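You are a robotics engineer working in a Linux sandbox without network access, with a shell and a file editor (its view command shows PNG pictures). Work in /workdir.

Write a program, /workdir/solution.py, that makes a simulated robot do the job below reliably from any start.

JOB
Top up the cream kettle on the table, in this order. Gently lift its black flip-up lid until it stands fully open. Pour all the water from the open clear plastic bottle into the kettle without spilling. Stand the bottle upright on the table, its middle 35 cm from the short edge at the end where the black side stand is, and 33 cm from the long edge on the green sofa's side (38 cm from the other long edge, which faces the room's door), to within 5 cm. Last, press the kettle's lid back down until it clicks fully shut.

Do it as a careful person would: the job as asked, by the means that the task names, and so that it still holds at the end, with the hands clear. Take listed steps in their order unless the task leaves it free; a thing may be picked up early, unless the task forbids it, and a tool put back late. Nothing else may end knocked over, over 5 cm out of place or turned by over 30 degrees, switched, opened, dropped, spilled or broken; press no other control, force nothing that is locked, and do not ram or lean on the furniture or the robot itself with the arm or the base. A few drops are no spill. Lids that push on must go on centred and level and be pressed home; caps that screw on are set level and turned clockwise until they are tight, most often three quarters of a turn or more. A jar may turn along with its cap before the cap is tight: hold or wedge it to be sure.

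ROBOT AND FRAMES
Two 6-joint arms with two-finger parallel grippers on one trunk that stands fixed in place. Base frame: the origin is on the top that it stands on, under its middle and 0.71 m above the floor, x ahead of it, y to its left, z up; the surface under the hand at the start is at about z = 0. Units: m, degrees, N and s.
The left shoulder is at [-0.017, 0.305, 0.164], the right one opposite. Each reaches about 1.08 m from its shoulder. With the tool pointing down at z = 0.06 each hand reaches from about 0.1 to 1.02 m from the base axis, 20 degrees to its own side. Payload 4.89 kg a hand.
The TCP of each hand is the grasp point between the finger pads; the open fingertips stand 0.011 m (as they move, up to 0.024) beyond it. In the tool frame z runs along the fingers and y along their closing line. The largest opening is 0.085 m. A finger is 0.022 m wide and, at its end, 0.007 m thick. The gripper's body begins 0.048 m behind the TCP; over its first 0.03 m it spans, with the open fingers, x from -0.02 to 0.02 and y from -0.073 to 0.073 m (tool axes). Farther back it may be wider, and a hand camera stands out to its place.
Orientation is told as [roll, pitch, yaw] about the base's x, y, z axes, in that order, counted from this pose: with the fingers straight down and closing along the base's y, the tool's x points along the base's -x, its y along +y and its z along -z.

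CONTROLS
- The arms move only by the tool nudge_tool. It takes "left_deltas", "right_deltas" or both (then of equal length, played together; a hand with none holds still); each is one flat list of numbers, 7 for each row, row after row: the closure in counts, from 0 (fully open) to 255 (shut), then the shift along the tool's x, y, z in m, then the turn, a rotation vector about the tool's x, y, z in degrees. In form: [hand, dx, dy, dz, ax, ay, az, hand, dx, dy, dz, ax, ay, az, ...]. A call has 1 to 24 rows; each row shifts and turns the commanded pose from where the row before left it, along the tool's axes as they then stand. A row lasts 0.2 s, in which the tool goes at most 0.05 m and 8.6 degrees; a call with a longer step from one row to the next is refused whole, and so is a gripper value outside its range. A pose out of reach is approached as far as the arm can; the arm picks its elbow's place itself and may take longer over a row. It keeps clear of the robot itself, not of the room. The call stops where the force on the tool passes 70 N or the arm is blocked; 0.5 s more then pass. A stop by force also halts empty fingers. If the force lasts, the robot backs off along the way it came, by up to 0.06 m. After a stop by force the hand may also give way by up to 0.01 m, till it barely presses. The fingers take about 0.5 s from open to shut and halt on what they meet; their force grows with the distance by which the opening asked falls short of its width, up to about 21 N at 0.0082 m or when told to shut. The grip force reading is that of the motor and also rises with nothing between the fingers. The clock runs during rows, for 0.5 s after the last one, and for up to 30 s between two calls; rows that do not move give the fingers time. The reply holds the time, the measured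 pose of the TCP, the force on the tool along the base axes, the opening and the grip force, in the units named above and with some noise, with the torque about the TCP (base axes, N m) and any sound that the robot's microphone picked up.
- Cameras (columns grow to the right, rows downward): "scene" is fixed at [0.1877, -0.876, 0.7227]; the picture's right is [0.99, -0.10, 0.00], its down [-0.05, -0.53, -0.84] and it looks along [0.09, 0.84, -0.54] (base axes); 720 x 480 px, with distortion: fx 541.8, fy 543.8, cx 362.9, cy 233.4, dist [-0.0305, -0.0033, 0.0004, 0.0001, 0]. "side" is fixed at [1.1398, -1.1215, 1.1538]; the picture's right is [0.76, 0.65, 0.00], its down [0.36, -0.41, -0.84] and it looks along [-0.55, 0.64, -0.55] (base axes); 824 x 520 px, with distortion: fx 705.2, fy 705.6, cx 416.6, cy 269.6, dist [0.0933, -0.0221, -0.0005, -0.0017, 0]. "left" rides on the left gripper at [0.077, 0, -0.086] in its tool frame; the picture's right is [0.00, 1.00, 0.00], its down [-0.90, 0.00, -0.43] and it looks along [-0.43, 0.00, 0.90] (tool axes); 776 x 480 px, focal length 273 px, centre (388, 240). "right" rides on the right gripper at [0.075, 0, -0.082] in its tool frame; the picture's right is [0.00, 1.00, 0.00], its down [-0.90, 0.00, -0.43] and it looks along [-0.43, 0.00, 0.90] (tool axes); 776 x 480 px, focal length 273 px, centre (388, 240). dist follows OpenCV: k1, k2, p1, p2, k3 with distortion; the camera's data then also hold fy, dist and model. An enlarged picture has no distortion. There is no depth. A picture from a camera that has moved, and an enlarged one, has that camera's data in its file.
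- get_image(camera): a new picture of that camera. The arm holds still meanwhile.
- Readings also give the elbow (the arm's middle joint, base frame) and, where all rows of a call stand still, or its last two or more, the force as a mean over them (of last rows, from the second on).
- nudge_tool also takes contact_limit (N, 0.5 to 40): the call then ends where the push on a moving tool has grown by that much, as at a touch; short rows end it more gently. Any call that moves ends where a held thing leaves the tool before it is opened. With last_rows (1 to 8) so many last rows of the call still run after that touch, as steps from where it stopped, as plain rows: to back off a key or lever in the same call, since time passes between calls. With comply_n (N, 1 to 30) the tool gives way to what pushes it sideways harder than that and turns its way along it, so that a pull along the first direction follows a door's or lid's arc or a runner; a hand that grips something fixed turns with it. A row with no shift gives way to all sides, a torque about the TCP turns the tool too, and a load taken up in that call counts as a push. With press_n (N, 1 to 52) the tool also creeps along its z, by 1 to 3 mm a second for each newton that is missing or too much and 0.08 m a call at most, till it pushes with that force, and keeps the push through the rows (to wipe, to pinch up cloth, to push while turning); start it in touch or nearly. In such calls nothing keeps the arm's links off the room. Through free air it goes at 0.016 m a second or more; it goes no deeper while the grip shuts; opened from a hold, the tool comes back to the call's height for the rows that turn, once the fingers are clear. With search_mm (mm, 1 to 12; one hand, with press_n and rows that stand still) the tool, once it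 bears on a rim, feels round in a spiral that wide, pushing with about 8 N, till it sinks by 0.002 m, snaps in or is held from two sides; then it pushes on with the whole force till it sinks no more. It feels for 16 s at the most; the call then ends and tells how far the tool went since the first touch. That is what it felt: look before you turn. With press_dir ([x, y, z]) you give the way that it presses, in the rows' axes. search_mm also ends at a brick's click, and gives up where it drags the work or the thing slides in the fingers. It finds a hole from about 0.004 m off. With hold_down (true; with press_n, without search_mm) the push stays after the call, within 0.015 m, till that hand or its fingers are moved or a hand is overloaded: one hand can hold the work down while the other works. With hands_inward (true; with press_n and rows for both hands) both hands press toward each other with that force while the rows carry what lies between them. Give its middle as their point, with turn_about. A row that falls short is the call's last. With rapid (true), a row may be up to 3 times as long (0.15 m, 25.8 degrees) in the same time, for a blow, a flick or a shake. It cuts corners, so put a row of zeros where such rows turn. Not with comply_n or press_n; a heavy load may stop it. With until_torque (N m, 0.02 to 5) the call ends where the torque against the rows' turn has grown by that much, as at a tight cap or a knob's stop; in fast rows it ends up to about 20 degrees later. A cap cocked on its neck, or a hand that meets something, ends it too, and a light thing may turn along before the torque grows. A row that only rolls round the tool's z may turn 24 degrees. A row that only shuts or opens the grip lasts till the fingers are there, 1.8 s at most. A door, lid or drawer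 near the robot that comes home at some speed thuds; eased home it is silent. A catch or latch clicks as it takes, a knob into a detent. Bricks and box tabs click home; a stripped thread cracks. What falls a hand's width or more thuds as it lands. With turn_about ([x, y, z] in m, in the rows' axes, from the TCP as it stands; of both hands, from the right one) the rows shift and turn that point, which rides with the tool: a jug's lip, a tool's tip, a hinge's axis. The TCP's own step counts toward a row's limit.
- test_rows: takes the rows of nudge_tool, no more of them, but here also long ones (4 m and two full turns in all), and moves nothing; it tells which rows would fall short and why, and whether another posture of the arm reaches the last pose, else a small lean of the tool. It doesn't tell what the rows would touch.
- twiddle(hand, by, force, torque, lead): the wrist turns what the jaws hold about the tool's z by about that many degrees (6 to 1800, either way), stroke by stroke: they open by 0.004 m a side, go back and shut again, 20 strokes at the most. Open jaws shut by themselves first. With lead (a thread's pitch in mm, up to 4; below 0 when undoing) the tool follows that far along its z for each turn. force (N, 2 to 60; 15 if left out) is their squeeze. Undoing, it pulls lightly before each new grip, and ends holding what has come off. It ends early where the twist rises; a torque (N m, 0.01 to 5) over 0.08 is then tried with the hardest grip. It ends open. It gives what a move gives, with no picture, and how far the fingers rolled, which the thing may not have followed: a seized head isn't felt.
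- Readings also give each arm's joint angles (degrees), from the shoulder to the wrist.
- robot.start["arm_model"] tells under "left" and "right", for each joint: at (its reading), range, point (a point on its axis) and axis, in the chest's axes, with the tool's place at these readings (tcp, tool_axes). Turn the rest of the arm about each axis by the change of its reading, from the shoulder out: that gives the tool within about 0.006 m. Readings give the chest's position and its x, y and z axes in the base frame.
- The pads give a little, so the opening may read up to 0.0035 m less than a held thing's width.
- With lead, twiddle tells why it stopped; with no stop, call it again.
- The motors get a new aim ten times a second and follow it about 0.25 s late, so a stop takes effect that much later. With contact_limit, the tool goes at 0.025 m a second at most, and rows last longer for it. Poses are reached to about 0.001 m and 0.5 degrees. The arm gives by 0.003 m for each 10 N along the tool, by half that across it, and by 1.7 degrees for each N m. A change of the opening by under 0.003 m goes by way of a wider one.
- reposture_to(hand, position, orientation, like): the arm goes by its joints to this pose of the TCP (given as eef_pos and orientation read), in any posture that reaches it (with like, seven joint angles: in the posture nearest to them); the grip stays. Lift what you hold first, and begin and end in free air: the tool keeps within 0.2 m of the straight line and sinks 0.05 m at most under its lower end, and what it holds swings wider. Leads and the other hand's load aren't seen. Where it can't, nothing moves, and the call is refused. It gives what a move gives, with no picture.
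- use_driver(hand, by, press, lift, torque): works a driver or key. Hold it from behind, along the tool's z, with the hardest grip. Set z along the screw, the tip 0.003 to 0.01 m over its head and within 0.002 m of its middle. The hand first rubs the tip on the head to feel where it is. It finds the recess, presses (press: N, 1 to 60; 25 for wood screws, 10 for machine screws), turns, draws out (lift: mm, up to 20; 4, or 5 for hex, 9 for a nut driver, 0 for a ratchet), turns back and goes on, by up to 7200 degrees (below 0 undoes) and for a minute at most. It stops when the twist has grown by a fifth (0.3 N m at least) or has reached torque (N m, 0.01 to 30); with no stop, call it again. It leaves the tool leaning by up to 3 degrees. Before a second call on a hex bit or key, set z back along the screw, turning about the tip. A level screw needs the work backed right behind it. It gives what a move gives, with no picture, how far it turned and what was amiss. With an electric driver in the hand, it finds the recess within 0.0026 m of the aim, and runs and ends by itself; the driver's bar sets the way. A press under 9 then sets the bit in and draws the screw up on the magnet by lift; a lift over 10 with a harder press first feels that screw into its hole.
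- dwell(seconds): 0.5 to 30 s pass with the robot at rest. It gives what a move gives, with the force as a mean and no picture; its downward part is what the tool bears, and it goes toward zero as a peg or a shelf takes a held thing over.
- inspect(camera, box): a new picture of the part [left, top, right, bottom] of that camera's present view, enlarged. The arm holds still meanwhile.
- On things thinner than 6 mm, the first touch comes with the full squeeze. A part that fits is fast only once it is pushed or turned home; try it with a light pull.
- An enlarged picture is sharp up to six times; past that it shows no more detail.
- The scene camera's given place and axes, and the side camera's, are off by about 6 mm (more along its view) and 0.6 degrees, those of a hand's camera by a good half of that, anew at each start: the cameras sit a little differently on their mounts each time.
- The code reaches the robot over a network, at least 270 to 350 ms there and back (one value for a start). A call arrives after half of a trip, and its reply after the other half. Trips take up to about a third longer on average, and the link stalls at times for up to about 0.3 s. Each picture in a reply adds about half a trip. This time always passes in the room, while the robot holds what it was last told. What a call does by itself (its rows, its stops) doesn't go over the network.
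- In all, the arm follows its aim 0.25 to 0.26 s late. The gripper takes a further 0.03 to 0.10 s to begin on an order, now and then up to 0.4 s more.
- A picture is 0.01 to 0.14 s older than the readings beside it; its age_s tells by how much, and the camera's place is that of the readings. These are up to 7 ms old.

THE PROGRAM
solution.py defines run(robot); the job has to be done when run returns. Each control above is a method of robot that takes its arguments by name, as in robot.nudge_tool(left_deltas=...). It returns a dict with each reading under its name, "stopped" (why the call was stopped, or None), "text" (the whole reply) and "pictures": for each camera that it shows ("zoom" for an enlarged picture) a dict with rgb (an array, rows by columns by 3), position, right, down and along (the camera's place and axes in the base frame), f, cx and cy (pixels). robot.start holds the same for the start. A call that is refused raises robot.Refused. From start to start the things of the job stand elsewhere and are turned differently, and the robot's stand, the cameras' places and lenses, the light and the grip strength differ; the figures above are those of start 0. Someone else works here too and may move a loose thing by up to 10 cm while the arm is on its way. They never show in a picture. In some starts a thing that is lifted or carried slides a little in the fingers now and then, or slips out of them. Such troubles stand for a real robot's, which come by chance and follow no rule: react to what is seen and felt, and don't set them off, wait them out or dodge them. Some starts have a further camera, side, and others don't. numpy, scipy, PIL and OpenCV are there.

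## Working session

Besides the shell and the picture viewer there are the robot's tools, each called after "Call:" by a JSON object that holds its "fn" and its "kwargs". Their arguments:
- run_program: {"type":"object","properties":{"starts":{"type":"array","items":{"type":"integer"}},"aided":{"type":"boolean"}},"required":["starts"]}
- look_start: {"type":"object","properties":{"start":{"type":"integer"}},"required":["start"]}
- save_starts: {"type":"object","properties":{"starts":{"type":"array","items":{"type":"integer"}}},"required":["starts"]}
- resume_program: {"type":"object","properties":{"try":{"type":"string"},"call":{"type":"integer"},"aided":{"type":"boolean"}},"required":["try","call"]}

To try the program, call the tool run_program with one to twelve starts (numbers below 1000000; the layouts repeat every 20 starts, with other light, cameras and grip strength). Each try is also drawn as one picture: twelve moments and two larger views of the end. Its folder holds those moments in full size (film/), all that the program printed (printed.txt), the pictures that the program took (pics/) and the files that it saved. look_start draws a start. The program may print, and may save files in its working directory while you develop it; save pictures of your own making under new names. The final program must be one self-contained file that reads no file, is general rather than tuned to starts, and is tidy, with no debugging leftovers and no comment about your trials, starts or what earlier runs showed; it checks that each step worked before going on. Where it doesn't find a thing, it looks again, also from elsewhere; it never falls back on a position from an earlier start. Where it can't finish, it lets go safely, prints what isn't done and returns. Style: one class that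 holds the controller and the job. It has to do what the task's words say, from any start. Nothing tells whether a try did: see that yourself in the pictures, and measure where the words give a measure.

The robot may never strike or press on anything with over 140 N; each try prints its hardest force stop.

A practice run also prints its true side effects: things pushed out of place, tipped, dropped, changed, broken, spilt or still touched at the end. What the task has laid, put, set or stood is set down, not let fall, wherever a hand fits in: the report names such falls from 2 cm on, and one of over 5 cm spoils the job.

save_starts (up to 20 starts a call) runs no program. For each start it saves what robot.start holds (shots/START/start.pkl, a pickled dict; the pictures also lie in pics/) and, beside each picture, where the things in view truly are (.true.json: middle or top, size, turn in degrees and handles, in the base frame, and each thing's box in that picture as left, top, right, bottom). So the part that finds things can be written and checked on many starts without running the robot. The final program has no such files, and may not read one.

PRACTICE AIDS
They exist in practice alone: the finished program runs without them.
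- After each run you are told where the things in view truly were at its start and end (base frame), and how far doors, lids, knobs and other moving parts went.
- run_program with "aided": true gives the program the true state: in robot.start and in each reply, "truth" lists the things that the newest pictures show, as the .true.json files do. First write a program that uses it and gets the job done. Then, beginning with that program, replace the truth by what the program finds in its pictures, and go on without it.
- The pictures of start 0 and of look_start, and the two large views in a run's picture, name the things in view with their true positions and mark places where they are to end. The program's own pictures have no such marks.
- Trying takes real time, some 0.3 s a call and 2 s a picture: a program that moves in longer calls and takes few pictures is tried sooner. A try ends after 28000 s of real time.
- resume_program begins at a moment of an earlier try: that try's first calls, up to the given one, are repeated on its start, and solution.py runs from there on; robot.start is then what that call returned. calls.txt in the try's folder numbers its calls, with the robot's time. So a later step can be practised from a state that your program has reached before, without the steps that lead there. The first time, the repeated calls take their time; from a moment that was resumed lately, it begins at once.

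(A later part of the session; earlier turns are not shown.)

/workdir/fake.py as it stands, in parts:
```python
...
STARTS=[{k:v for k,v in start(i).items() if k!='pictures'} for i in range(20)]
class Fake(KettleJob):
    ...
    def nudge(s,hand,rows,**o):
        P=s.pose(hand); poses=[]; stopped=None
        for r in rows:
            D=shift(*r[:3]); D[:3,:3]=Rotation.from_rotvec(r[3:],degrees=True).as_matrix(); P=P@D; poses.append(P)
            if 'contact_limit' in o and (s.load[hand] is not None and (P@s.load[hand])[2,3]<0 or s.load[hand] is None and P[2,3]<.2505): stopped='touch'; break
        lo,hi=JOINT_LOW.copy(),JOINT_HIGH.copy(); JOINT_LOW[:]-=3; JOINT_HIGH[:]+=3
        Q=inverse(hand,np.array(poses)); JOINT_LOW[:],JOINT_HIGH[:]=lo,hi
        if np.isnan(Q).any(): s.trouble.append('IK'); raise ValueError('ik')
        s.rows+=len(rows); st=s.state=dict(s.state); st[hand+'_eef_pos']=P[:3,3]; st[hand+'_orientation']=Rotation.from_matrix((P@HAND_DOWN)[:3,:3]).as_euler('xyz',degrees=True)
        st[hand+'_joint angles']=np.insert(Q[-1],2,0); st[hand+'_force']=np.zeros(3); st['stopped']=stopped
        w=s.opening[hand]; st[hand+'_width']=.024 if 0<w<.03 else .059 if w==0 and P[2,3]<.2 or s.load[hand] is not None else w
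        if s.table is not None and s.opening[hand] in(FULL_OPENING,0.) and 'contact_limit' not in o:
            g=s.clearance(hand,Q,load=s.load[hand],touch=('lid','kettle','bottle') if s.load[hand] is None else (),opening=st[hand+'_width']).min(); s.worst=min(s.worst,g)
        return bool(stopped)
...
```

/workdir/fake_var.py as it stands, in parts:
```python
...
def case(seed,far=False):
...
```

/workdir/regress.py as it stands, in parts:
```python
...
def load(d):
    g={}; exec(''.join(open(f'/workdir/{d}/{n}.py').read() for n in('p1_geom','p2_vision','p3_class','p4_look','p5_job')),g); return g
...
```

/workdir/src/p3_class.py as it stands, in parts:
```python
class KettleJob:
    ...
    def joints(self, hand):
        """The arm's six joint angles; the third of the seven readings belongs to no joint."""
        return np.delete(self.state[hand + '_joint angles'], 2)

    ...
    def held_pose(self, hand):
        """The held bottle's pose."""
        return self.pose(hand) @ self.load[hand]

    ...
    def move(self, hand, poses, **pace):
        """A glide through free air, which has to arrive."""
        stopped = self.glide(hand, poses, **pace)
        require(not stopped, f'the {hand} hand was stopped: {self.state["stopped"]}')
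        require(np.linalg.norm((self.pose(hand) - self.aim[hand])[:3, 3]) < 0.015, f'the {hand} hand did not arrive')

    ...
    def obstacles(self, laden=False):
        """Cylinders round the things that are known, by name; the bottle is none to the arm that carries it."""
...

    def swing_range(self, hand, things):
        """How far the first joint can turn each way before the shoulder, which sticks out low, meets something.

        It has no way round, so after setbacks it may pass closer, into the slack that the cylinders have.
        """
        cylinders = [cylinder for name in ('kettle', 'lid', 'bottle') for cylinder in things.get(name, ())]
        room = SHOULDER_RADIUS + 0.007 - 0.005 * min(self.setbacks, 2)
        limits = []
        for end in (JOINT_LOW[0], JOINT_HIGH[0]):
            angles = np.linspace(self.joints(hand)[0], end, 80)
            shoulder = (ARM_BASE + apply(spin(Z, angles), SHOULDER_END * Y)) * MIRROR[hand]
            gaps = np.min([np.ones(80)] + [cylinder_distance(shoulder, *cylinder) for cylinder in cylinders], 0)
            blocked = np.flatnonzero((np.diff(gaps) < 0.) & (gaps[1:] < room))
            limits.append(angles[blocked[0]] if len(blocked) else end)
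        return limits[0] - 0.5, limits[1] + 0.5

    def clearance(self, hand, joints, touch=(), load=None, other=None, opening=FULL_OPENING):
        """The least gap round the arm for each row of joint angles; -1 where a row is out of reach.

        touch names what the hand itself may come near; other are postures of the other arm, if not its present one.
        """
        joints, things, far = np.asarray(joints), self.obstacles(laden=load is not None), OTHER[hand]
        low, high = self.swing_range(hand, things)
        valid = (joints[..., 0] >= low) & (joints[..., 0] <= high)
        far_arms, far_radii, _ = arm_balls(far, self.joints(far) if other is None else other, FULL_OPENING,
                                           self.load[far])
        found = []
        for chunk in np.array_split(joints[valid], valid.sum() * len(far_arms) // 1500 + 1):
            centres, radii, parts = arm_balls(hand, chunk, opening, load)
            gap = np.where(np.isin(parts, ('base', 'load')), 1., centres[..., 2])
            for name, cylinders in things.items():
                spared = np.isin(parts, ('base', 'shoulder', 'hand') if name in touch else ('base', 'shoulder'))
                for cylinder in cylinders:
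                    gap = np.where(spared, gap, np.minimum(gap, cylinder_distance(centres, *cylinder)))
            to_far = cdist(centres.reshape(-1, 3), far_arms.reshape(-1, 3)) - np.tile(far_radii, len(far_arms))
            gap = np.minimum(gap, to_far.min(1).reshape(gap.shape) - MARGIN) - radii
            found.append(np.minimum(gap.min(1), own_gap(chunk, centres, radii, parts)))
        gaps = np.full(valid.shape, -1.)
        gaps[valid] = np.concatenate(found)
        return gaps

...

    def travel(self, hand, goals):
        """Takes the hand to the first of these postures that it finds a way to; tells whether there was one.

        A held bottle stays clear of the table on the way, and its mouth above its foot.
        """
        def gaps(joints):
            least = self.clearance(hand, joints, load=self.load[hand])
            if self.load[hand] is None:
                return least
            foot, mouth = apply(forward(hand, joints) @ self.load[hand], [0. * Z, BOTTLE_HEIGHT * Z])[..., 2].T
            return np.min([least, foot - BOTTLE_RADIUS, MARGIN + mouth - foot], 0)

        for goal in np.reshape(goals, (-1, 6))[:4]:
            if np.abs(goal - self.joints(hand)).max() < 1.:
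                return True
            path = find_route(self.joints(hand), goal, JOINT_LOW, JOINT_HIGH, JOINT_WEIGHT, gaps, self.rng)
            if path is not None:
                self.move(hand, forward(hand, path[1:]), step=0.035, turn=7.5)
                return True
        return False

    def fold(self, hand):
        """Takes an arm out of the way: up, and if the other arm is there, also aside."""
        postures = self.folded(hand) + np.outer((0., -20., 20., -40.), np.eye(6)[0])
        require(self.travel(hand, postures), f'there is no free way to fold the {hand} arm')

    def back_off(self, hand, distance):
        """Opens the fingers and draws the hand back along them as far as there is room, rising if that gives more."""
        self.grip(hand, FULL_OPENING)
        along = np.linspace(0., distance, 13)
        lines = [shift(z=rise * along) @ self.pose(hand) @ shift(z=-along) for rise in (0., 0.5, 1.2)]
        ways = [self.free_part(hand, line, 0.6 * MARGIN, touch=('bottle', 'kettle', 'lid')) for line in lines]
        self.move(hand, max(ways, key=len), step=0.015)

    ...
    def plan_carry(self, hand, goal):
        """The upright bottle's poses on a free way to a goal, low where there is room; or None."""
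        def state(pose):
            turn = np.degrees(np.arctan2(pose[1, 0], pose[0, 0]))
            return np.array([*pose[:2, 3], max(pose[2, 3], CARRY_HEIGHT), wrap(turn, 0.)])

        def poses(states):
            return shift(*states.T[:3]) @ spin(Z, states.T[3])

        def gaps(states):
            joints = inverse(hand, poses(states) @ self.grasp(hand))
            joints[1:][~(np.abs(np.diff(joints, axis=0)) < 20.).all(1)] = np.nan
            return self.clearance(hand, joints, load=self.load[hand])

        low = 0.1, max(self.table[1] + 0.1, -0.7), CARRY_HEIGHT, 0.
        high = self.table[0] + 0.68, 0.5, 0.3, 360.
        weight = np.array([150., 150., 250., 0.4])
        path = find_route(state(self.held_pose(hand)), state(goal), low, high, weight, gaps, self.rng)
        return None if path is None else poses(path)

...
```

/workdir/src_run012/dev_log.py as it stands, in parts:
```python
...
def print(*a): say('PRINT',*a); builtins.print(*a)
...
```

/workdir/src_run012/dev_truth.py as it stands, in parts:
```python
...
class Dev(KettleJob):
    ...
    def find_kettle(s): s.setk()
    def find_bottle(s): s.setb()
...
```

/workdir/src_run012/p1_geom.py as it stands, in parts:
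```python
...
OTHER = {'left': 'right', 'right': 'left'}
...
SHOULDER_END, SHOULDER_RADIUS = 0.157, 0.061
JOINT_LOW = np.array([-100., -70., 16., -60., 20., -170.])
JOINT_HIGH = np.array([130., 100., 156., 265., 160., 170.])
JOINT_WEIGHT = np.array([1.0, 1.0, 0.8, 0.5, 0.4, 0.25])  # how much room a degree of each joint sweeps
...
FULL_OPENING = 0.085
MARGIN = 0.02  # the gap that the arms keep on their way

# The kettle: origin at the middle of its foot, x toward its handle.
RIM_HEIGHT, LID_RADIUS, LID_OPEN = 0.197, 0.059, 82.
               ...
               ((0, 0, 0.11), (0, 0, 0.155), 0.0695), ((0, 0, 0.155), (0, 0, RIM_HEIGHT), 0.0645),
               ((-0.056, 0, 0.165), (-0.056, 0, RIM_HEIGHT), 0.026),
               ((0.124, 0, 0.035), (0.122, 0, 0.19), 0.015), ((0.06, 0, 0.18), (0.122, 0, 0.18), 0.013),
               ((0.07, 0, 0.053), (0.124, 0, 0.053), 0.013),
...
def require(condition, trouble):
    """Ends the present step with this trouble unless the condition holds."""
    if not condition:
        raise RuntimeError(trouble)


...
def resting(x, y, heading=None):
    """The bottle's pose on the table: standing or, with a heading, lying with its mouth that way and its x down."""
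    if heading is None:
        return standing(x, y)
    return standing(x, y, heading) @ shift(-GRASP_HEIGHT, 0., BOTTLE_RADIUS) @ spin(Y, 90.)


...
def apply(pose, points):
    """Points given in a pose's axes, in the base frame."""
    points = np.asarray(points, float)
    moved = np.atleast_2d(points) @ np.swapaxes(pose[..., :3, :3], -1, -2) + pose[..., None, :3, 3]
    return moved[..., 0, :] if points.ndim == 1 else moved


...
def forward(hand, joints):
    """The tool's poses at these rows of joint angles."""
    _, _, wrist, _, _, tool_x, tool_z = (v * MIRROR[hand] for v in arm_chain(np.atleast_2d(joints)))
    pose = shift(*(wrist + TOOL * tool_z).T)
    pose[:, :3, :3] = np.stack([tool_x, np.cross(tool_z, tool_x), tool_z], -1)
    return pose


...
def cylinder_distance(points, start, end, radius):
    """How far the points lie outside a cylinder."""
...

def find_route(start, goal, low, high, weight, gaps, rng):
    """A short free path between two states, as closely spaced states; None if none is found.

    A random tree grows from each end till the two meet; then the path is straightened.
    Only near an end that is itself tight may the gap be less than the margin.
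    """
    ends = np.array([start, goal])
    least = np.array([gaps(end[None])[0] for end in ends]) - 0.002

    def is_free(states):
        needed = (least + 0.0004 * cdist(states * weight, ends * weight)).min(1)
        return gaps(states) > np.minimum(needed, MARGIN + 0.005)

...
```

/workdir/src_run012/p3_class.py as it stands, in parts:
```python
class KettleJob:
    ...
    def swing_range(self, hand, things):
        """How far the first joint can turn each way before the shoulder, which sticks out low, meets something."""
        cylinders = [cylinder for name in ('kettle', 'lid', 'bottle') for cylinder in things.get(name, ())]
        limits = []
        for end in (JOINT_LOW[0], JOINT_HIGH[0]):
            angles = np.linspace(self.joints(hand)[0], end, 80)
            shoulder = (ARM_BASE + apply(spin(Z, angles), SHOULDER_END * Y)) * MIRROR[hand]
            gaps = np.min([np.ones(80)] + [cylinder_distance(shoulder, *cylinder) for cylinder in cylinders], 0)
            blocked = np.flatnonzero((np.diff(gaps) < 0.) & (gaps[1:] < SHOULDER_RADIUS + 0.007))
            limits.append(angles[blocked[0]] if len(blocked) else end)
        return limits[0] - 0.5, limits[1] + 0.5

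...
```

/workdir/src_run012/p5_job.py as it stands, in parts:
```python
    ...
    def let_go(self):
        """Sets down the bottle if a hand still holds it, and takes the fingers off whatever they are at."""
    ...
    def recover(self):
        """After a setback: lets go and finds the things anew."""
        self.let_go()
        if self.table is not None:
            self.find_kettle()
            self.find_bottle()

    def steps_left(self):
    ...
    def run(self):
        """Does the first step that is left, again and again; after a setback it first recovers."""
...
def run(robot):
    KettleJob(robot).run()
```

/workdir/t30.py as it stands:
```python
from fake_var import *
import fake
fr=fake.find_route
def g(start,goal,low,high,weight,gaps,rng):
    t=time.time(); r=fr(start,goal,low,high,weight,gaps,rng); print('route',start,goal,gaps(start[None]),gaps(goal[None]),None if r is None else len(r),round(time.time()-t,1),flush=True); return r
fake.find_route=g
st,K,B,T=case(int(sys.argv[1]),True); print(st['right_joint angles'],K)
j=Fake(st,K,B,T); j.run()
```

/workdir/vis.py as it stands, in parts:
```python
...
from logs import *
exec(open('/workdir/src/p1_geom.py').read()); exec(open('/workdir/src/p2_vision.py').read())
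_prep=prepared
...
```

```bash
cd /workdir && grep -c "find_route None" runs/*/trace.txt | grep -v ":0"; grep -h "find_route" runs/009*/trace.txt runs/01[01]*/trace.txt | wc -l; cp src_run012/p3_class.py src/p3_class.py
python3 - <<'EOF'
p='/workdir/src/p1_geom.py'; s=open(p).read()
s=s.replace('''def find_route(start, goal, low, high, weight, gaps, rng):
    """A short free path between two states, as closely spaced states; None if none is found.
''','''def find_route(start, goal, low, high, weight, gaps, margin, rng):
    """A short free path between two states, as closely spaced states; None if none is found.
''').replace("np.minimum(needed, MARGIN + 0.005)","np.minimum(needed, margin)")
s=s.replace('''MARGIN = 0.02  # the gap that the arms keep on their way
''','''MARGIN = 0.02  # the gap that the arms keep on their way
SHOULDER_GAP, SHOULDER_SQUEEZE = 0.007, -0.008  # the same for a shoulder, and at a pinch, within the cylinders' slack
''')
open(p,'w').write(s)
p='/workdir/src/p3_class.py'; s=open(p).read()
s=s.replace("def swing_range(self, hand, things):","def swing_range(self, hand, things, gap):").replace("(gaps[1:] < SHOULDER_RADIUS + 0.007)","(gaps[1:] < SHOULDER_RADIUS + gap)")
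s=s.replace("def clearance(self, hand, joints, touch=(), load=None, other=None, opening=FULL_OPENING):","def clearance(self, hand, joints, touch=(), load=None, other=None, opening=FULL_OPENING, shoulder=SHOULDER_GAP):")
s=s.replace("low, high = self.swing_range(hand, things)","low, high = self.swing_range(hand, things, shoulder)")
s=s.replace('''    def travel(self, hand, goals):''','''    def route(self, *problem):
        """A path as find_route gives it: with ample room if there is one, else with less."""
        path = find_route(*problem, 1.25 * MARGIN, self.rng)
        return find_route(*problem, 0.6 * MARGIN, self.rng) if path is None else path

    def travel(self, hand, goals):''')
s=s.replace("path = find_route(self.joints(hand), goal, JOINT_LOW, JOINT_HIGH, JOINT_WEIGHT, gaps, self.rng)","path = self.route(self.joints(hand), goal, JOINT_LOW, JOINT_HIGH, JOINT_WEIGHT, gaps)")
s=s.replace("path = find_route(state(self.held_pose(hand)), state(goal), low, high, weight, gaps, self.rng)","path = self.route(state(self.held_pose(hand)), state(goal), low, high, weight, gaps)")
s=s.replace('''    def back_off(self, hand, distance):''','''    def free_shoulder(self, hand):
        """Where a thing hems a shoulder in, swings the folded arm slowly inward past it, if it just gets by."""
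        hemmed, stuck = (self.swing_range(hand, self.obstacles(), gap)[1] for gap in (SHOULDER_GAP, SHOULDER_SQUEEZE))
        beyond = hemmed + 40.
        if stuck > beyond:
            self.fold(OTHER[hand])
            self.fold(hand)
            postures = np.linspace(self.joints(hand), [beyond, *self.joints(hand)[1:]], 30)
            if self.clearance(hand, postures, shoulder=SHOULDER_SQUEEZE).min() > 0.:
                self.move(hand, forward(hand, postures), turn=1.5)

    def back_off(self, hand, distance):''')
open(p,'w').write(s)
p='/workdir/src/p5_job.py'; s=open(p).read()
s=s.replace('''        """After a setback: lets go and finds the things anew."""
        self.let_go()
        if self.table is not None:
            self.find_kettle()
            self.find_bottle()
''','''        """After a setback: lets go, finds the things anew, and makes room for the arms."""
        self.let_go()
        if self.table is not None:
            self.find_kettle()
            self.find_bottle()
            for hand in OTHER:
                self.free_shoulder(hand)
''')
open(p,'w').write(s)
EOF
sed -i 's/def g(start,goal,low,high,weight,gaps,rng)/def g(start,goal,low,high,weight,gaps,m,rng)/; s/fr(start,goal,low,high,weight,gaps,rng); print(.route.,/fr(start,goal,low,high,weight,gaps,m,rng); print("route",m,/' t30.py
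sed -i "s/opening=st\[hand+'_width'\]).min()/opening=st[hand+'_width'],shoulder=-.02).min()/" fake.py
export OMP_NUM_THREADS=1; timeout 500 python3 fake_var.py "[6+20*k for k in range(6)]+[15,35,55]" far > o0.txt 2>&1 & 
OMP_NUM_THREADS=1 timeout 500 python3 fake_var.py "[7,27,47,67,87,3,75,95]" far > o1.txt 2>&1; wait; cat o0.txt o1.txt | cut -c1-260
```

```text
322
6 L6 q1 -27 r rows 694 gap 15 97s ok 0 
26 L6 q1 -32 r rows 756 gap 15 69s ok 1 ['Setback: neither hand can take the bottle where it has to go.']
46 L6 q1 -39 r rows 756 gap 14 54s ok 1 ['Setback: neither hand can take the bottle where it has to go.']
66 L6 q1 -31 r rows 757 gap 14 58s ok 1 ['Setback: neither hand can take the bottle where it has to go.']
86 L6 q1 -35 r rows 750 gap 14 57s ok 1 ['Setback: neither hand can take the bottle where it has to go.']
106 L6 q1 -37 r rows 757 gap 14 62s ok 1 ['Setback: neither hand can take the bottle where it has to go.']
15 L15 q1 -46 l rows 700 gap 17 26s ok 1 ['Setback: neither hand has a free way to the lid.']
35 L15 q1 -65 l rows 717 gap 19 23s ok 1 ['Setback: neither hand has a free way to the lid.']
55 L15 q1 -33 l rows 707 gap 19 32s ok 1 ['Setback: neither hand has a free way to the lid.']
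7 L7 q1 -51 r rows 668 gap 8 23s ok 1 ['Setback: neither hand has a free way to the lid.']
27 L7 q1 -50  rows 83 gap 12 12s Not done: open the lid; pour the water; stand the bottle at  9 ['Setback: neither hand has a free way to the lid.']
47 L7 q1 -46  rows 80 gap 8 13s Not done: open the lid; pour the water; stand the bottle at  9 ['Setback: neither hand has a free way to the lid.']
67 L7 q1 -39 r rows 691 gap 8 21s ok 1 ['Setback: neither hand has a free way to the lid.']
87 L7 q1 -49 r rows 671 gap 10 17s ok 1 ['Setback: neither hand has a free way to the lid.']
3 L3 q1 -69  rows 89 gap 9 10s Not done: open the lid; pour the water; stand the bottle at  9 ['Setback: neither hand has a free way to the lid.']
75 L15 q1 -25 l rows 651 gap 21 33s ok 0 
95 L15 q1 -43 l rows 712 gap 19 34s ok 1 ['Setback: neither hand has a free way to the lid.']
```

```bash
cd /workdir && python3 - <<'EOF'
p='/workdir/src/p1_geom.py'; s=open(p).read()
s=s.replace("""               ((-0.056, 0, 0.165), (-0.056, 0, RIM_HEIGHT), 0.026),
""","""               ((-0.05, 0, 0.16), (-0.05, 0, 0.182), 0.024), ((-0.056, 0, 0.182), (-0.056, 0, RIM_HEIGHT), 0.026),
""")
open(p,'w').write(s)
EOF
./build.sh src/dev_log.py; export OMP_NUM_THREADS=1
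(nohup sh -c 'python3 fake_var.py "[27,47,67,107,127]" far; python3 fake_var.py "range(1000,1100)"' > fake0.txt 2>&1 &)
(nohup python3 fake_var.py "range(1100,1200)" > fake1.txt 2>&1 &) ; sleep 1; echo started
```

```text
started
```

Call:
{"fn": "run_program", "kwargs": {"starts": [86]}}

```text
start 86: the program ran to its end; ended at 360 s after 130 calls; force stops 0; side effects: none; picture: runs/015_start86/film.png
truly, at the start (base frame, m): kettle lid middle [0.191, -0.161, 0.199], turned to -0.0 degrees (shut 0.0, open 82.0); water bottle middle [0.562, -0.136, 0.107], turned -111.0 degrees; kettle middle [0.218, -0.152, 0.098], turned 20.0 degrees; table top [0.149, -0.03, 0.0], turned 90.0 degrees
truly, at the end (base frame, m): kettle lid middle [0.192, -0.16, 0.199], turned to -0.0 degrees (shut 0.0, open 82.0); water bottle middle [0.253, -0.439, 0.107], turned -10.0 degrees; kettle middle [0.218, -0.151, 0.098], turned 21.0 degrees; table top [0.149, -0.03, 0.0], turned 90.0 degrees
truly, parts that move: kettle lid turns from 0 (shut) to 82 (open) degrees: -0 at the start, -0 to 82 on the way, -0 at the end; kettle switch turns from 0 (shut) to 14 (open) degrees: -0 at the start, -0 to -0 on the way, 0 at the end
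Setback: neither hand can take the bottle where it has to go.
Done: the water is in the kettle, the bottle stands at its place and the lid is shut.
```

```bash
cd /workdir; grep -n "leant\|STEP\|PRINT\|fit_kettle\|find_route" runs/015_start86/trace.txt | cut -c1-200 | head -60; sed -n '/STEP recover/,/STEP empty/p' runs/015_start86/trace.txt | cut -c1-160; cat fake0.txt fake1.txt | cut -c1-200
```

```text
1:STEP survey 0.0 1
11:    fit_kettle [ 0.1899 -0.16   19.5     0.    ] 0.44
13:STEP open_lid 6.8 20
14:    find_route 16
16:    find_route 40
20:    fit_kettle [ 0.1863 -0.1646 19.875   0.    ] 0.44
23:    fit_kettle [ 0.186  -0.1642 19.875   0.    ] 0.45
37:    fit_kettle [ 0.1864 -0.1651 20.25   81.    ] 0.41
38:STEP empty_bottle 70.9 27
87:PRINT Setback: neither hand can take the bottle where it has to go.
88:STEP recover 70.9 29
92:    fit_kettle [ 0.1868 -0.165  20.25   80.5   ] 0.41
97:    find_route 32
99:    find_route 19
103:STEP empty_bottle 99.5 33
106:    find_route 45
123:    find_route 87
124:    find_route 53
128:    fit_kettle [ 0.1894 -0.1586 21.     81.    ] 0.42
133:    fit_kettle [ 0.1898 -0.159  21.     81.    ] 0.41
138:    fit_kettle [ 0.1894 -0.1586 21.     81.    ] 0.44
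143:    fit_kettle [ 0.1898 -0.159  21.     81.    ] 0.36
148:    fit_kettle [ 0.1884 -0.1582 21.75   82.    ] 0.35
157:    fit_kettle [ 0.1888 -0.158  20.25   77.    ] 0.32
184:    find_route 40
186:    find_route 96
211:STEP shut_lid 298.9 90
212:    find_route 27
215:    fit_kettle [ 0.1894 -0.161  19.875  80.5   ] 0.41
218:    fit_kettle [ 0.189  -0.1614 19.875  83.    ] 0.42
237:    fit_kettle [ 0.191  -0.1604 21.375   1.5   ] 0.43
238:STEP clear_hands 353.3 98
239:    find_route 44
243:PRINT Done: the water is in the kettle, the bottle stands at its place and the lid is shut.
STEP recover 70.9 29
  76.8 r 3  [0.2955, -0.4768, 0.6589] [0.3, 0.4, -0.1] 0.0852 
  79.2 r 8  [0.2966, -0.4779, 0.7198] [0.0, -0.7, 0.1] 0.0852 
  pic 7 left sight_kettle
    fit_kettle [ 0.1868 -0.165  20.25   80.5   ] 0.41
  pic 8 left see_bottle
    fit_bottle [ 0.3671 -0.3151] 0.06
  pic 9 right see_bottle
    fit_bottle [ 0.5666 -0.1299] 0.34
    find_route 32
  88.4 l 18  [0.146, 0.1949, 0.6623] [0.8, -0.5, -0.4] 0.085 
    find_route 19
  90.3 r 5  [0.298, -0.476, 0.6622] [0.3, 0.2, 0.2] 0.0852 
  94.9 r 19  [0.3008, -0.3763, 0.6624] [1.0, -0.3, -1.3] 0.0852 
  99.5 r 19  [0.2616, -0.2855, 0.662] [-0.2, -0.6, 0.0] 0.0852 
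STEP empty_bottle 99.5 33
27 L7 q1 -25 l rows 637 gap 12 19s ok 0 
47 L7 q1 -25 l rows 638 gap 16 15s ok 0 
67 L7 q1 -39 r rows 691 gap 8 21s ok 1 ['Setback: neither hand has a free way to the lid.']
107 L7 q1 -49 r rows 672 gap 9 18s ok 1 ['Setback: neither hand has a free way to the lid.']
127 L7 q1 -43 l rows 656 gap 7 28s ok 1 ['Setback: neither hand has a free way to the lid.']
1000 L0 q1 -25 r rows 657 gap 15 45s ok 0 
1001 L1 q1 -55 r rows 643 gap 21 17s ok 0 
1002 L2 q1 43 r rows 645 gap 12 20s ok 0 
1003 L3 q1 0 r rows 606 gap 15 20s ok 0 
1004 L4 q1 -15 r rows 653 gap 15 20s ok 0 
1005 L5 q1 -29 r rows 640 gap 21 14s ok 0 
1006 L6 q1 -26 r rows 687 gap 15 42s ok 0 
1007 L7 q1 -49 r rows 671 gap 11 12s ok 1 ['Setback: neither hand has a free way to the lid.']
1008 L8 q1 -36 r rows 642 gap 21 26s ok 0 
1009 L9 q1 -51 r rows 663 gap 18 36s ok 0 
1010 L10 q1 -19 r rows 635 gap 21 18s ok 0 
1011 L11 q1 -20 r rows 687 gap 21 55s ok 0 
1012 L12 q1 -13 r rows 704 gap 17 16s ok 0 
1013 L13 q1 -13 r rows 657 gap 21 24s ok 0 
1014 L14 q1 0 r rows 653 gap 16 15s ok 0 
1015 L15 q1 -46 l rows 703 gap 18 30s ok 1 ['Setback: neither hand has a free way to the lid.']
1016 L16 q1 -49 r rows 629 gap 21 22s ok 0 
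1017 L17 q1 -16 r rows 667 gap 21 48s ok 0 
1018 L18 q1 4 r rows 630 gap 19 21s ok 0 
1019 L19 q1 -51 r rows 637 gap 20 14s ok 0 
1020 L0 q1 -53 r rows 683 gap 15 36s ok 0 
1021 L1 q1 -12 r rows 641 gap 21 15s ok 0 
1022 L2 q1 29 r rows 675 gap 19 12s ok 0 
1023 L3 q1 -3 r rows 578 gap 14 13s ok 0 
1024 L4 q1 -8 r rows 652 gap 15 18s ok 0 
1025 L5 q1 -45 r rows 648 gap 21 16s ok 0 
1026 L6 q1 -34 r rows 746 gap 13 45s ok 1 ['Setback: neither hand can take the bottle where it has to go.']
1027 L7 q1 -6 r rows 606 gap 16 13s ok 0 
1028 L8 q1 -8 r rows 638 gap 21 19s ok 0 
1029 L9 q1 -41 r rows 660 gap 19 33s ok 0 
1030 L10 q1 -33 r rows 634 gap 20 13s ok 0 
1031 L11 q1 28 r rows 645 gap 21 37s ok 0 
1032 L12 q1 -7 r rows 709 gap 17 12s ok 0 
1033 L13 q1 -12 r rows 654 gap 21 18s ok 0 
1034 L14 q1 -13 r rows 652 gap 16 13s ok 0 
1035 L15 q1 -59 l rows 710 gap 13 26s ok 1 ['Setback: neither hand has a free way to the lid.']
1036 L16 q1 -26 r rows 614 gap 21 19s ok 0 
1037 L17 q1 3 r rows 680 gap 21 41s ok 0 
1038 L18 q1 -15 r rows 621 gap 21 20s ok 0 
1039 L19 q1 -32 r rows 637 gap 20 14s ok 0 
1100 L0 q1 -35 r rows 658 gap 14 33s ok 0 
1101 L1 q1 -9 r rows 640 gap 21 17s ok 0 
1102 L2 q1 49 r rows 645 gap 12 16s ok 0 
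1103 L3 q1 4 r rows 577 gap 14 19s ok 0 
1104 L4 q1 18 r rows 655 gap 14 37s ok 0 
1105 L5 q1 -31 r rows 641 gap 21 17s ok 0 
1106 L6 q1 -31 r rows 749 gap 12 64s ok 1 ['Setback: neither hand can take the bottle where it has to go.']
1107 L7 q1 -62 l rows 679 gap 6 16s ok 1 ['Setback: neither hand can take the bottle where it has to go.']
1108 L8 q1 -52 r rows 640 gap 21 27s ok 0 
1109 L9 q1 -55 r rows 660 gap 17 32s ok 0 
1110 L10 q1 -1 r rows 635 gap 20 12s ok 0 
1111 L11 q1 11 r rows 688 gap 20 47s ok 0 
1112 L12 q1 -21 r rows 715 gap 17 16s ok 0 
1113 L13 q1 -15 r rows 659 gap 21 26s ok 0 
1114 L14 q1 -3 r rows 648 gap 17 20s ok 0 
1115 L15 q1 -33 l rows 699 gap 19 44s ok 1 ['Setback: neither hand has a free way to the lid.']
1116 L16 q1 -14 r rows 610 gap 21 22s ok 0 
1117 L17 q1 -22 r rows 685 gap 21 54s ok 0 
1118 L18 q1 -31 r rows 618 gap 19 14s ok 0 
1119 L19 q1 -6 r rows 627 gap 19 17s ok 0 
1120 L0 q1 -36 r rows 657 gap 14 33s ok 0 
1121 L1 q1 -7 r rows 641 gap 21 15s ok 0 
1122 L2 q1 37 r rows 643 gap 13 15s ok 0 
1123 L3 q1 4 r rows 582 gap 17 13s ok 0 
1124 L4 q1 -19 r rows 639 gap 18 16s ok 0 
1125 L5 q1 -15 r rows 643 gap 21 14s ok 0 
1126 L6 q1 -43 r rows 765 gap 15 55s ok 1 ['Setback: neither hand can take the bottle where it has to go.']
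1127 L7 q1 -49 l rows 658 gap 5 15s ok 1 ['Setback: neither hand has a free way to the lid.']
1128 L8 q1 -52 r rows 641 gap 21 23s ok 0 
1129 L9 q1 -29 r rows 659 gap 20 32s ok 0 
1130 L10 q1 4 r rows 637 gap 21 12s ok 0 
1131 L11 q1 1 r rows 664 gap 21 37s ok 0 
1132 L12 q1 -9 r rows 718 gap 17 12s ok 0 
1133 L13 q1 -4 r rows 646 gap 21 27s ok 0 
1134 L14 q1 -35 r rows 647 gap 16 14s ok 0 
1135 L15 q1 -25 l rows 655 gap 21 23s ok 0 
1136 L16 q1 -48 r rows 621 gap 21 18s ok 0 
1137 L17 q1 1 r rows 667 gap 21 38s ok 0 
1138 L18 q1 4 r rows 630 gap 18 16s ok 0 
1139 L19 q1 -30 r rows 638 gap 20 13s ok 0 
1140 L0 q1 -51 r rows 682 gap 15 31s ok 0 
1141 L1 q1 -9 r rows 630 gap 21 21s ok 0 
1142 L2 q1 31 r rows 653 gap 11 13s ok 0 
```

```bash
cd /workdir; sleep 570; wc -l fake0.txt fake1.txt; grep -hv " ok " fake0.txt fake1.txt | cut -c1-250
```

```text
  76 fake0.txt
  73 fake1.txt
 149 total
```

```bash
cd /workdir && sleep 570; wc -l fake0.txt fake1.txt; grep -hv " ok " fake0.txt fake1.txt | cut -c1-250
```

```text
 105 fake0.txt
 100 fake1.txt
 205 total
```

```bash
cd /workdir && while pgrep -f fake_var.py >/dev/null; do sleep 10; done; wc -l fake0.txt fake1.txt; grep -hv " ok " fake0.txt fake1.txt | cut -c1-250; echo; grep -hv " ok 0" fake0.txt fake1.txt | cut -c1-200; awk '{for(i=1;i<NF;i++) if($i=="gap") print $(i+1), $2}' fake0.txt fake1.txt | sort -n | head -20
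```

```text
 105 fake0.txt
 100 fake1.txt
 205 total

67 L7 q1 -39 r rows 691 gap 8 21s ok 1 ['Setback: neither hand has a free way to the lid.']
107 L7 q1 -49 r rows 672 gap 9 18s ok 1 ['Setback: neither hand has a free way to the lid.']
127 L7 q1 -43 l rows 656 gap 7 28s ok 1 ['Setback: neither hand has a free way to the lid.']
1007 L7 q1 -49 r rows 671 gap 11 12s ok 1 ['Setback: neither hand has a free way to the lid.']
1015 L15 q1 -46 l rows 703 gap 18 30s ok 1 ['Setback: neither hand has a free way to the lid.']
1026 L6 q1 -34 r rows 746 gap 13 45s ok 1 ['Setback: neither hand can take the bottle where it has to go.']
1035 L15 q1 -59 l rows 710 gap 13 26s ok 1 ['Setback: neither hand has a free way to the lid.']
1055 L15 q1 -59 l rows 711 gap 13 14s ok 1 ['Setback: neither hand has a free way to the lid.']
1066 L6 q1 -56 r rows 739 gap 8 34s ok 1 ['Setback: neither hand can take the bottle where it has to go.']
1067 L7 q1 -44 r rows 687 gap 8 15s ok 1 ['Setback: neither hand has a free way to the lid.']
1075 L15 q1 -37 l rows 711 gap 18 27s ok 1 ['Setback: neither hand has a free way to the lid.']
1086 L6 q1 -43 r rows 758 gap 15 40s ok 1 ['Setback: neither hand can take the bottle where it has to go.']
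1087 L7 q1 -35 r rows 670 gap 10 21s ok 1 ['Setback: neither hand can take the bottle where it has to go.']
1095 L15 q1 -47 l rows 705 gap 17 15s ok 1 ['Setback: neither hand has a free way to the lid.']
1106 L6 q1 -31 r rows 749 gap 12 64s ok 1 ['Setback: neither hand can take the bottle where it has to go.']
1107 L7 q1 -62 l rows 679 gap 6 16s ok 1 ['Setback: neither hand can take the bottle where it has to go.']
1115 L15 q1 -33 l rows 699 gap 19 44s ok 1 ['Setback: neither hand has a free way to the lid.']
1126 L6 q1 -43 r rows 765 gap 15 55s ok 1 ['Setback: neither hand can take the bottle where it has to go.']
1127 L7 q1 -49 l rows 658 gap 5 15s ok 1 ['Setback: neither hand has a free way to the lid.']
1146 L6 q1 -29 r rows 766 gap 15 65s ok 1 ['Setback: neither hand can take the bottle where it has to go.']
1186 L6 q1 -62 r rows 768 gap 11 46s ok 1 ['Setback: neither hand can take the bottle where it has to go.']
4 L3
5 L3
5 L7
6 L7
7 L7
8 L6
8 L7
8 L7
9 L7
10 L3
10 L7
11 L2
11 L6
11 L7
12 L12
12 L12
12 L2
12 L2
12 L2
12 L2
```

```bash
cd /workdir && cp -r src src_run015; cat > fake_drop.py <<'EOF'
# the empty bottle leaves the fingers somewhere on its way to the goal
from fake_var import *
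class Drop(Fake):
    dropped=None
    def carry(s,hand,poses,watcher=None):
        if s.poured and s.dropped is None:
            r=s.r; n=max(int(len(poses)*r.uniform(.1,.9)),2); super().carry(hand,poses[:n]); P=s.held_pose(hand); ob=s.obstacles()
            for _ in range(200):
                h=r.uniform(0,360); c=P[:2,3]+.1*np.array([np.cos(np.radians(h)),np.sin(np.radians(h))])+r.normal(size=2)*.05; h+=r.normal()*25
                pts=apply(resting(*c,h),np.linspace(0.02,.2,10)[:,None]*Z); loc=c-s.table[:2]
                g=min([cylinder_distance(pts,*cy).min() for nm in('kettle','mast') for cy in ob[nm][:9]]+[np.linalg.norm(pts[:,:2]-(.06,y),axis=1).min()-.075 for y in(-.42,.42)])
                if g>.025 and .05<loc[0]<.68 and loc[1]>.05: break
            s.dropped=np.array([*c,h%360]); s.back=s.load[hand]; s.load[hand]=None; s.bottle=s.B=s.dropped; s.opening[hand]=0.; s.info.append('/')
            require(False,'slipped')
        super().carry(hand,poses,watcher)
if __name__=='__main__':
  for seed in eval(sys.argv[1]):
    st,K,B,T=case(seed); st=STARTS[seed%20]; j=Drop(st,K,B,T); j.r=np.random.default_rng(seed); t=time.time(); f=io.StringIO()
    with contextlib.redirect_stdout(f):
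        try: j.run()
        except ValueError as e: print('CRASH',e)
    L=[l for l in f.getvalue().splitlines() if 'slipped' not in l]
    print(seed,f'L{seed%20}',K,j.dropped,''.join(j.info),'rows',j.rows,'gap',round(j.worst*1e3),f'{time.time()-t:.0f}s',L[-1][:40] if not L[-1].startswith('Done') else 'ok',len(L)-1,sorted(set(L[:-1])) or '',flush=True)
EOF
export OMP_NUM_THREADS=1
(nohup python3 fake_drop.py "range(0,40)" > fake0.txt 2>&1 &)
(nohup python3 fake_drop.py "range(40,80)" > fake1.txt 2>&1 &) ; sleep 560; cat fake0.txt fake1.txt | cut -c1-250
```

```text
0 L0 [  0.171   0.02  -56.435] [ 0.334 -0.04  83.731] r/l rows 817 gap 13 23s ok 0 
1 L1 [ 0.254 -0.074 41.356] [ 0.319 -0.403  4.801] r/r rows 766 gap 13 11s ok 0 
2 L2 [ 0.116  0.124 22.335] [  0.15   -0.135 269.312] r/lr rows 983 gap 13 22s ok 0 
3 L3 [ 0.183 -0.192 72.988] [ 0.311 -0.301 33.89 ] r/r rows 705 gap 13 10s ok 0 
4 L4 [ 0.197 -0.02  27.29 ] [  0.216  -0.166 236.13 ] r/ rows 419 gap 17 203s Not done: stand the bottle at its place; 8 ['Setback: neither hand can take the bottle where it has to go.']
5 L5 [  0.227  -0.124 123.337] [  0.274  -0.435 319.26 ] r/ rows 421 gap 21 210s Not done: stand the bottle at its place; 8 ['Setback: neither hand can take the bottle where it has to go.']
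40 L0 [  0.17    0.018 -58.471] [  0.224  -0.21  223.681] r/ rows 448 gap 14 95s Not done: stand the bottle at its place; 8 ['Setback: neither hand can take the bottle where it has to go.']
41 L1 [ 0.251 -0.073 42.113] [  0.211  -0.449 243.287] r/ rows 420 gap 21 101s Not done: stand the bottle at its place; 8 ['Setback: neither hand can take the bottle where it has to go.']
42 L2 [ 0.112  0.122 23.153] [  0.308  -0.175 350.804] r/r rows 791 gap 12 43s ok 0 
43 L3 [ 0.183 -0.192 68.572] [  0.303  -0.391 325.963] r/ rows 485 gap 13 310s Not done: stand the bottle at its place; 8 ['Setback: neither hand can take the bottle where it has to go.']
```

```bash
cd /workdir; pkill -f fake_drop.py; ls; cat build.sh; wc -l src/*.py; cat fake0.txt fake1.txt | tail -40
```

```text
base0.py
build.sh
cal.pkl
cam.py
fake.py
fake0.txt
fake1.txt
fake_drop.py
fake_real.py
fake_var.py
held0.pkl
held1.pkl
kin.py
logs.py
lst.py
mont.py
o0.txt
o1.txt
pics
plan_all.py
regress.py
runs
sheet.py
shots
solution.py
src
src_run009
src_run010
src_run011
src_run012
src_run015
start0
starts.pkl
t.py
t1.py
t10.py
t11.py
t12.py
t13.py
t14.py
t15.py
t16.py
t17.py
t18.py
t19.py
t2.py
t20.py
t21.py
t22.py
t23.py
t24.py
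t25.py
t26.py
t27.py
t28.py
t29.py
t3.py
t30.py
t4.py
t5.py
t6.py
t7.py
t7b.py
t8.py
t9.py
truth.py
v
vis.py
why.py
#!/bin/sh
cd /workdir; cat src/p1_geom.py src/p2_vision.py src/p3_class.py src/p4_look.py src/p5_job.py $@ > solution.py
   46 src/dev_fault.py
    1 src/dev_layouts.py
   45 src/dev_log.py
    2 src/dev_plan.py
   47 src/dev_truth.py
  348 src/p1_geom.py
  265 src/p2_vision.py
  348 src/p3_class.py
  124 src/p4_look.py
  293 src/p5_job.py
 1519 total
0 L0 [  0.171   0.02  -56.435] [ 0.334 -0.04  83.731] r/l rows 817 gap 13 23s ok 0 
1 L1 [ 0.254 -0.074 41.356] [ 0.319 -0.403  4.801] r/r rows 766 gap 13 11s ok 0 
2 L2 [ 0.116  0.124 22.335] [  0.15   -0.135 269.312] r/lr rows 983 gap 13 22s ok 0 
3 L3 [ 0.183 -0.192 72.988] [ 0.311 -0.301 33.89 ] r/r rows 705 gap 13 10s ok 0 
4 L4 [ 0.197 -0.02  27.29 ] [  0.216  -0.166 236.13 ] r/ rows 419 gap 17 203s Not done: stand the bottle at its place; 8 ['Setback: neither hand can take the bottle where it has to go.']
5 L5 [  0.227  -0.124 123.337] [  0.274  -0.435 319.26 ] r/ rows 421 gap 21 210s Not done: stand the bottle at its place; 8 ['Setback: neither hand can take the bottle where it has to go.']
40 L0 [  0.17    0.018 -58.471] [  0.224  -0.21  223.681] r/ rows 448 gap 14 95s Not done: stand the bottle at its place; 8 ['Setback: neither hand can take the bottle where it has to go.']
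41 L1 [ 0.251 -0.073 42.113] [  0.211  -0.449 243.287] r/ rows 420 gap 21 101s Not done: stand the bottle at its place; 8 ['Setback: neither hand can take the bottle where it has to go.']
42 L2 [ 0.112  0.122 23.153] [  0.308  -0.175 350.804] r/r rows 791 gap 12 43s ok 0 
43 L3 [ 0.183 -0.192 68.572] [  0.303  -0.391 325.963] r/ rows 485 gap 13 310s Not done: stand the bottle at its place; 8 ['Setback: neither hand can take the bottle where it has to go.']
```

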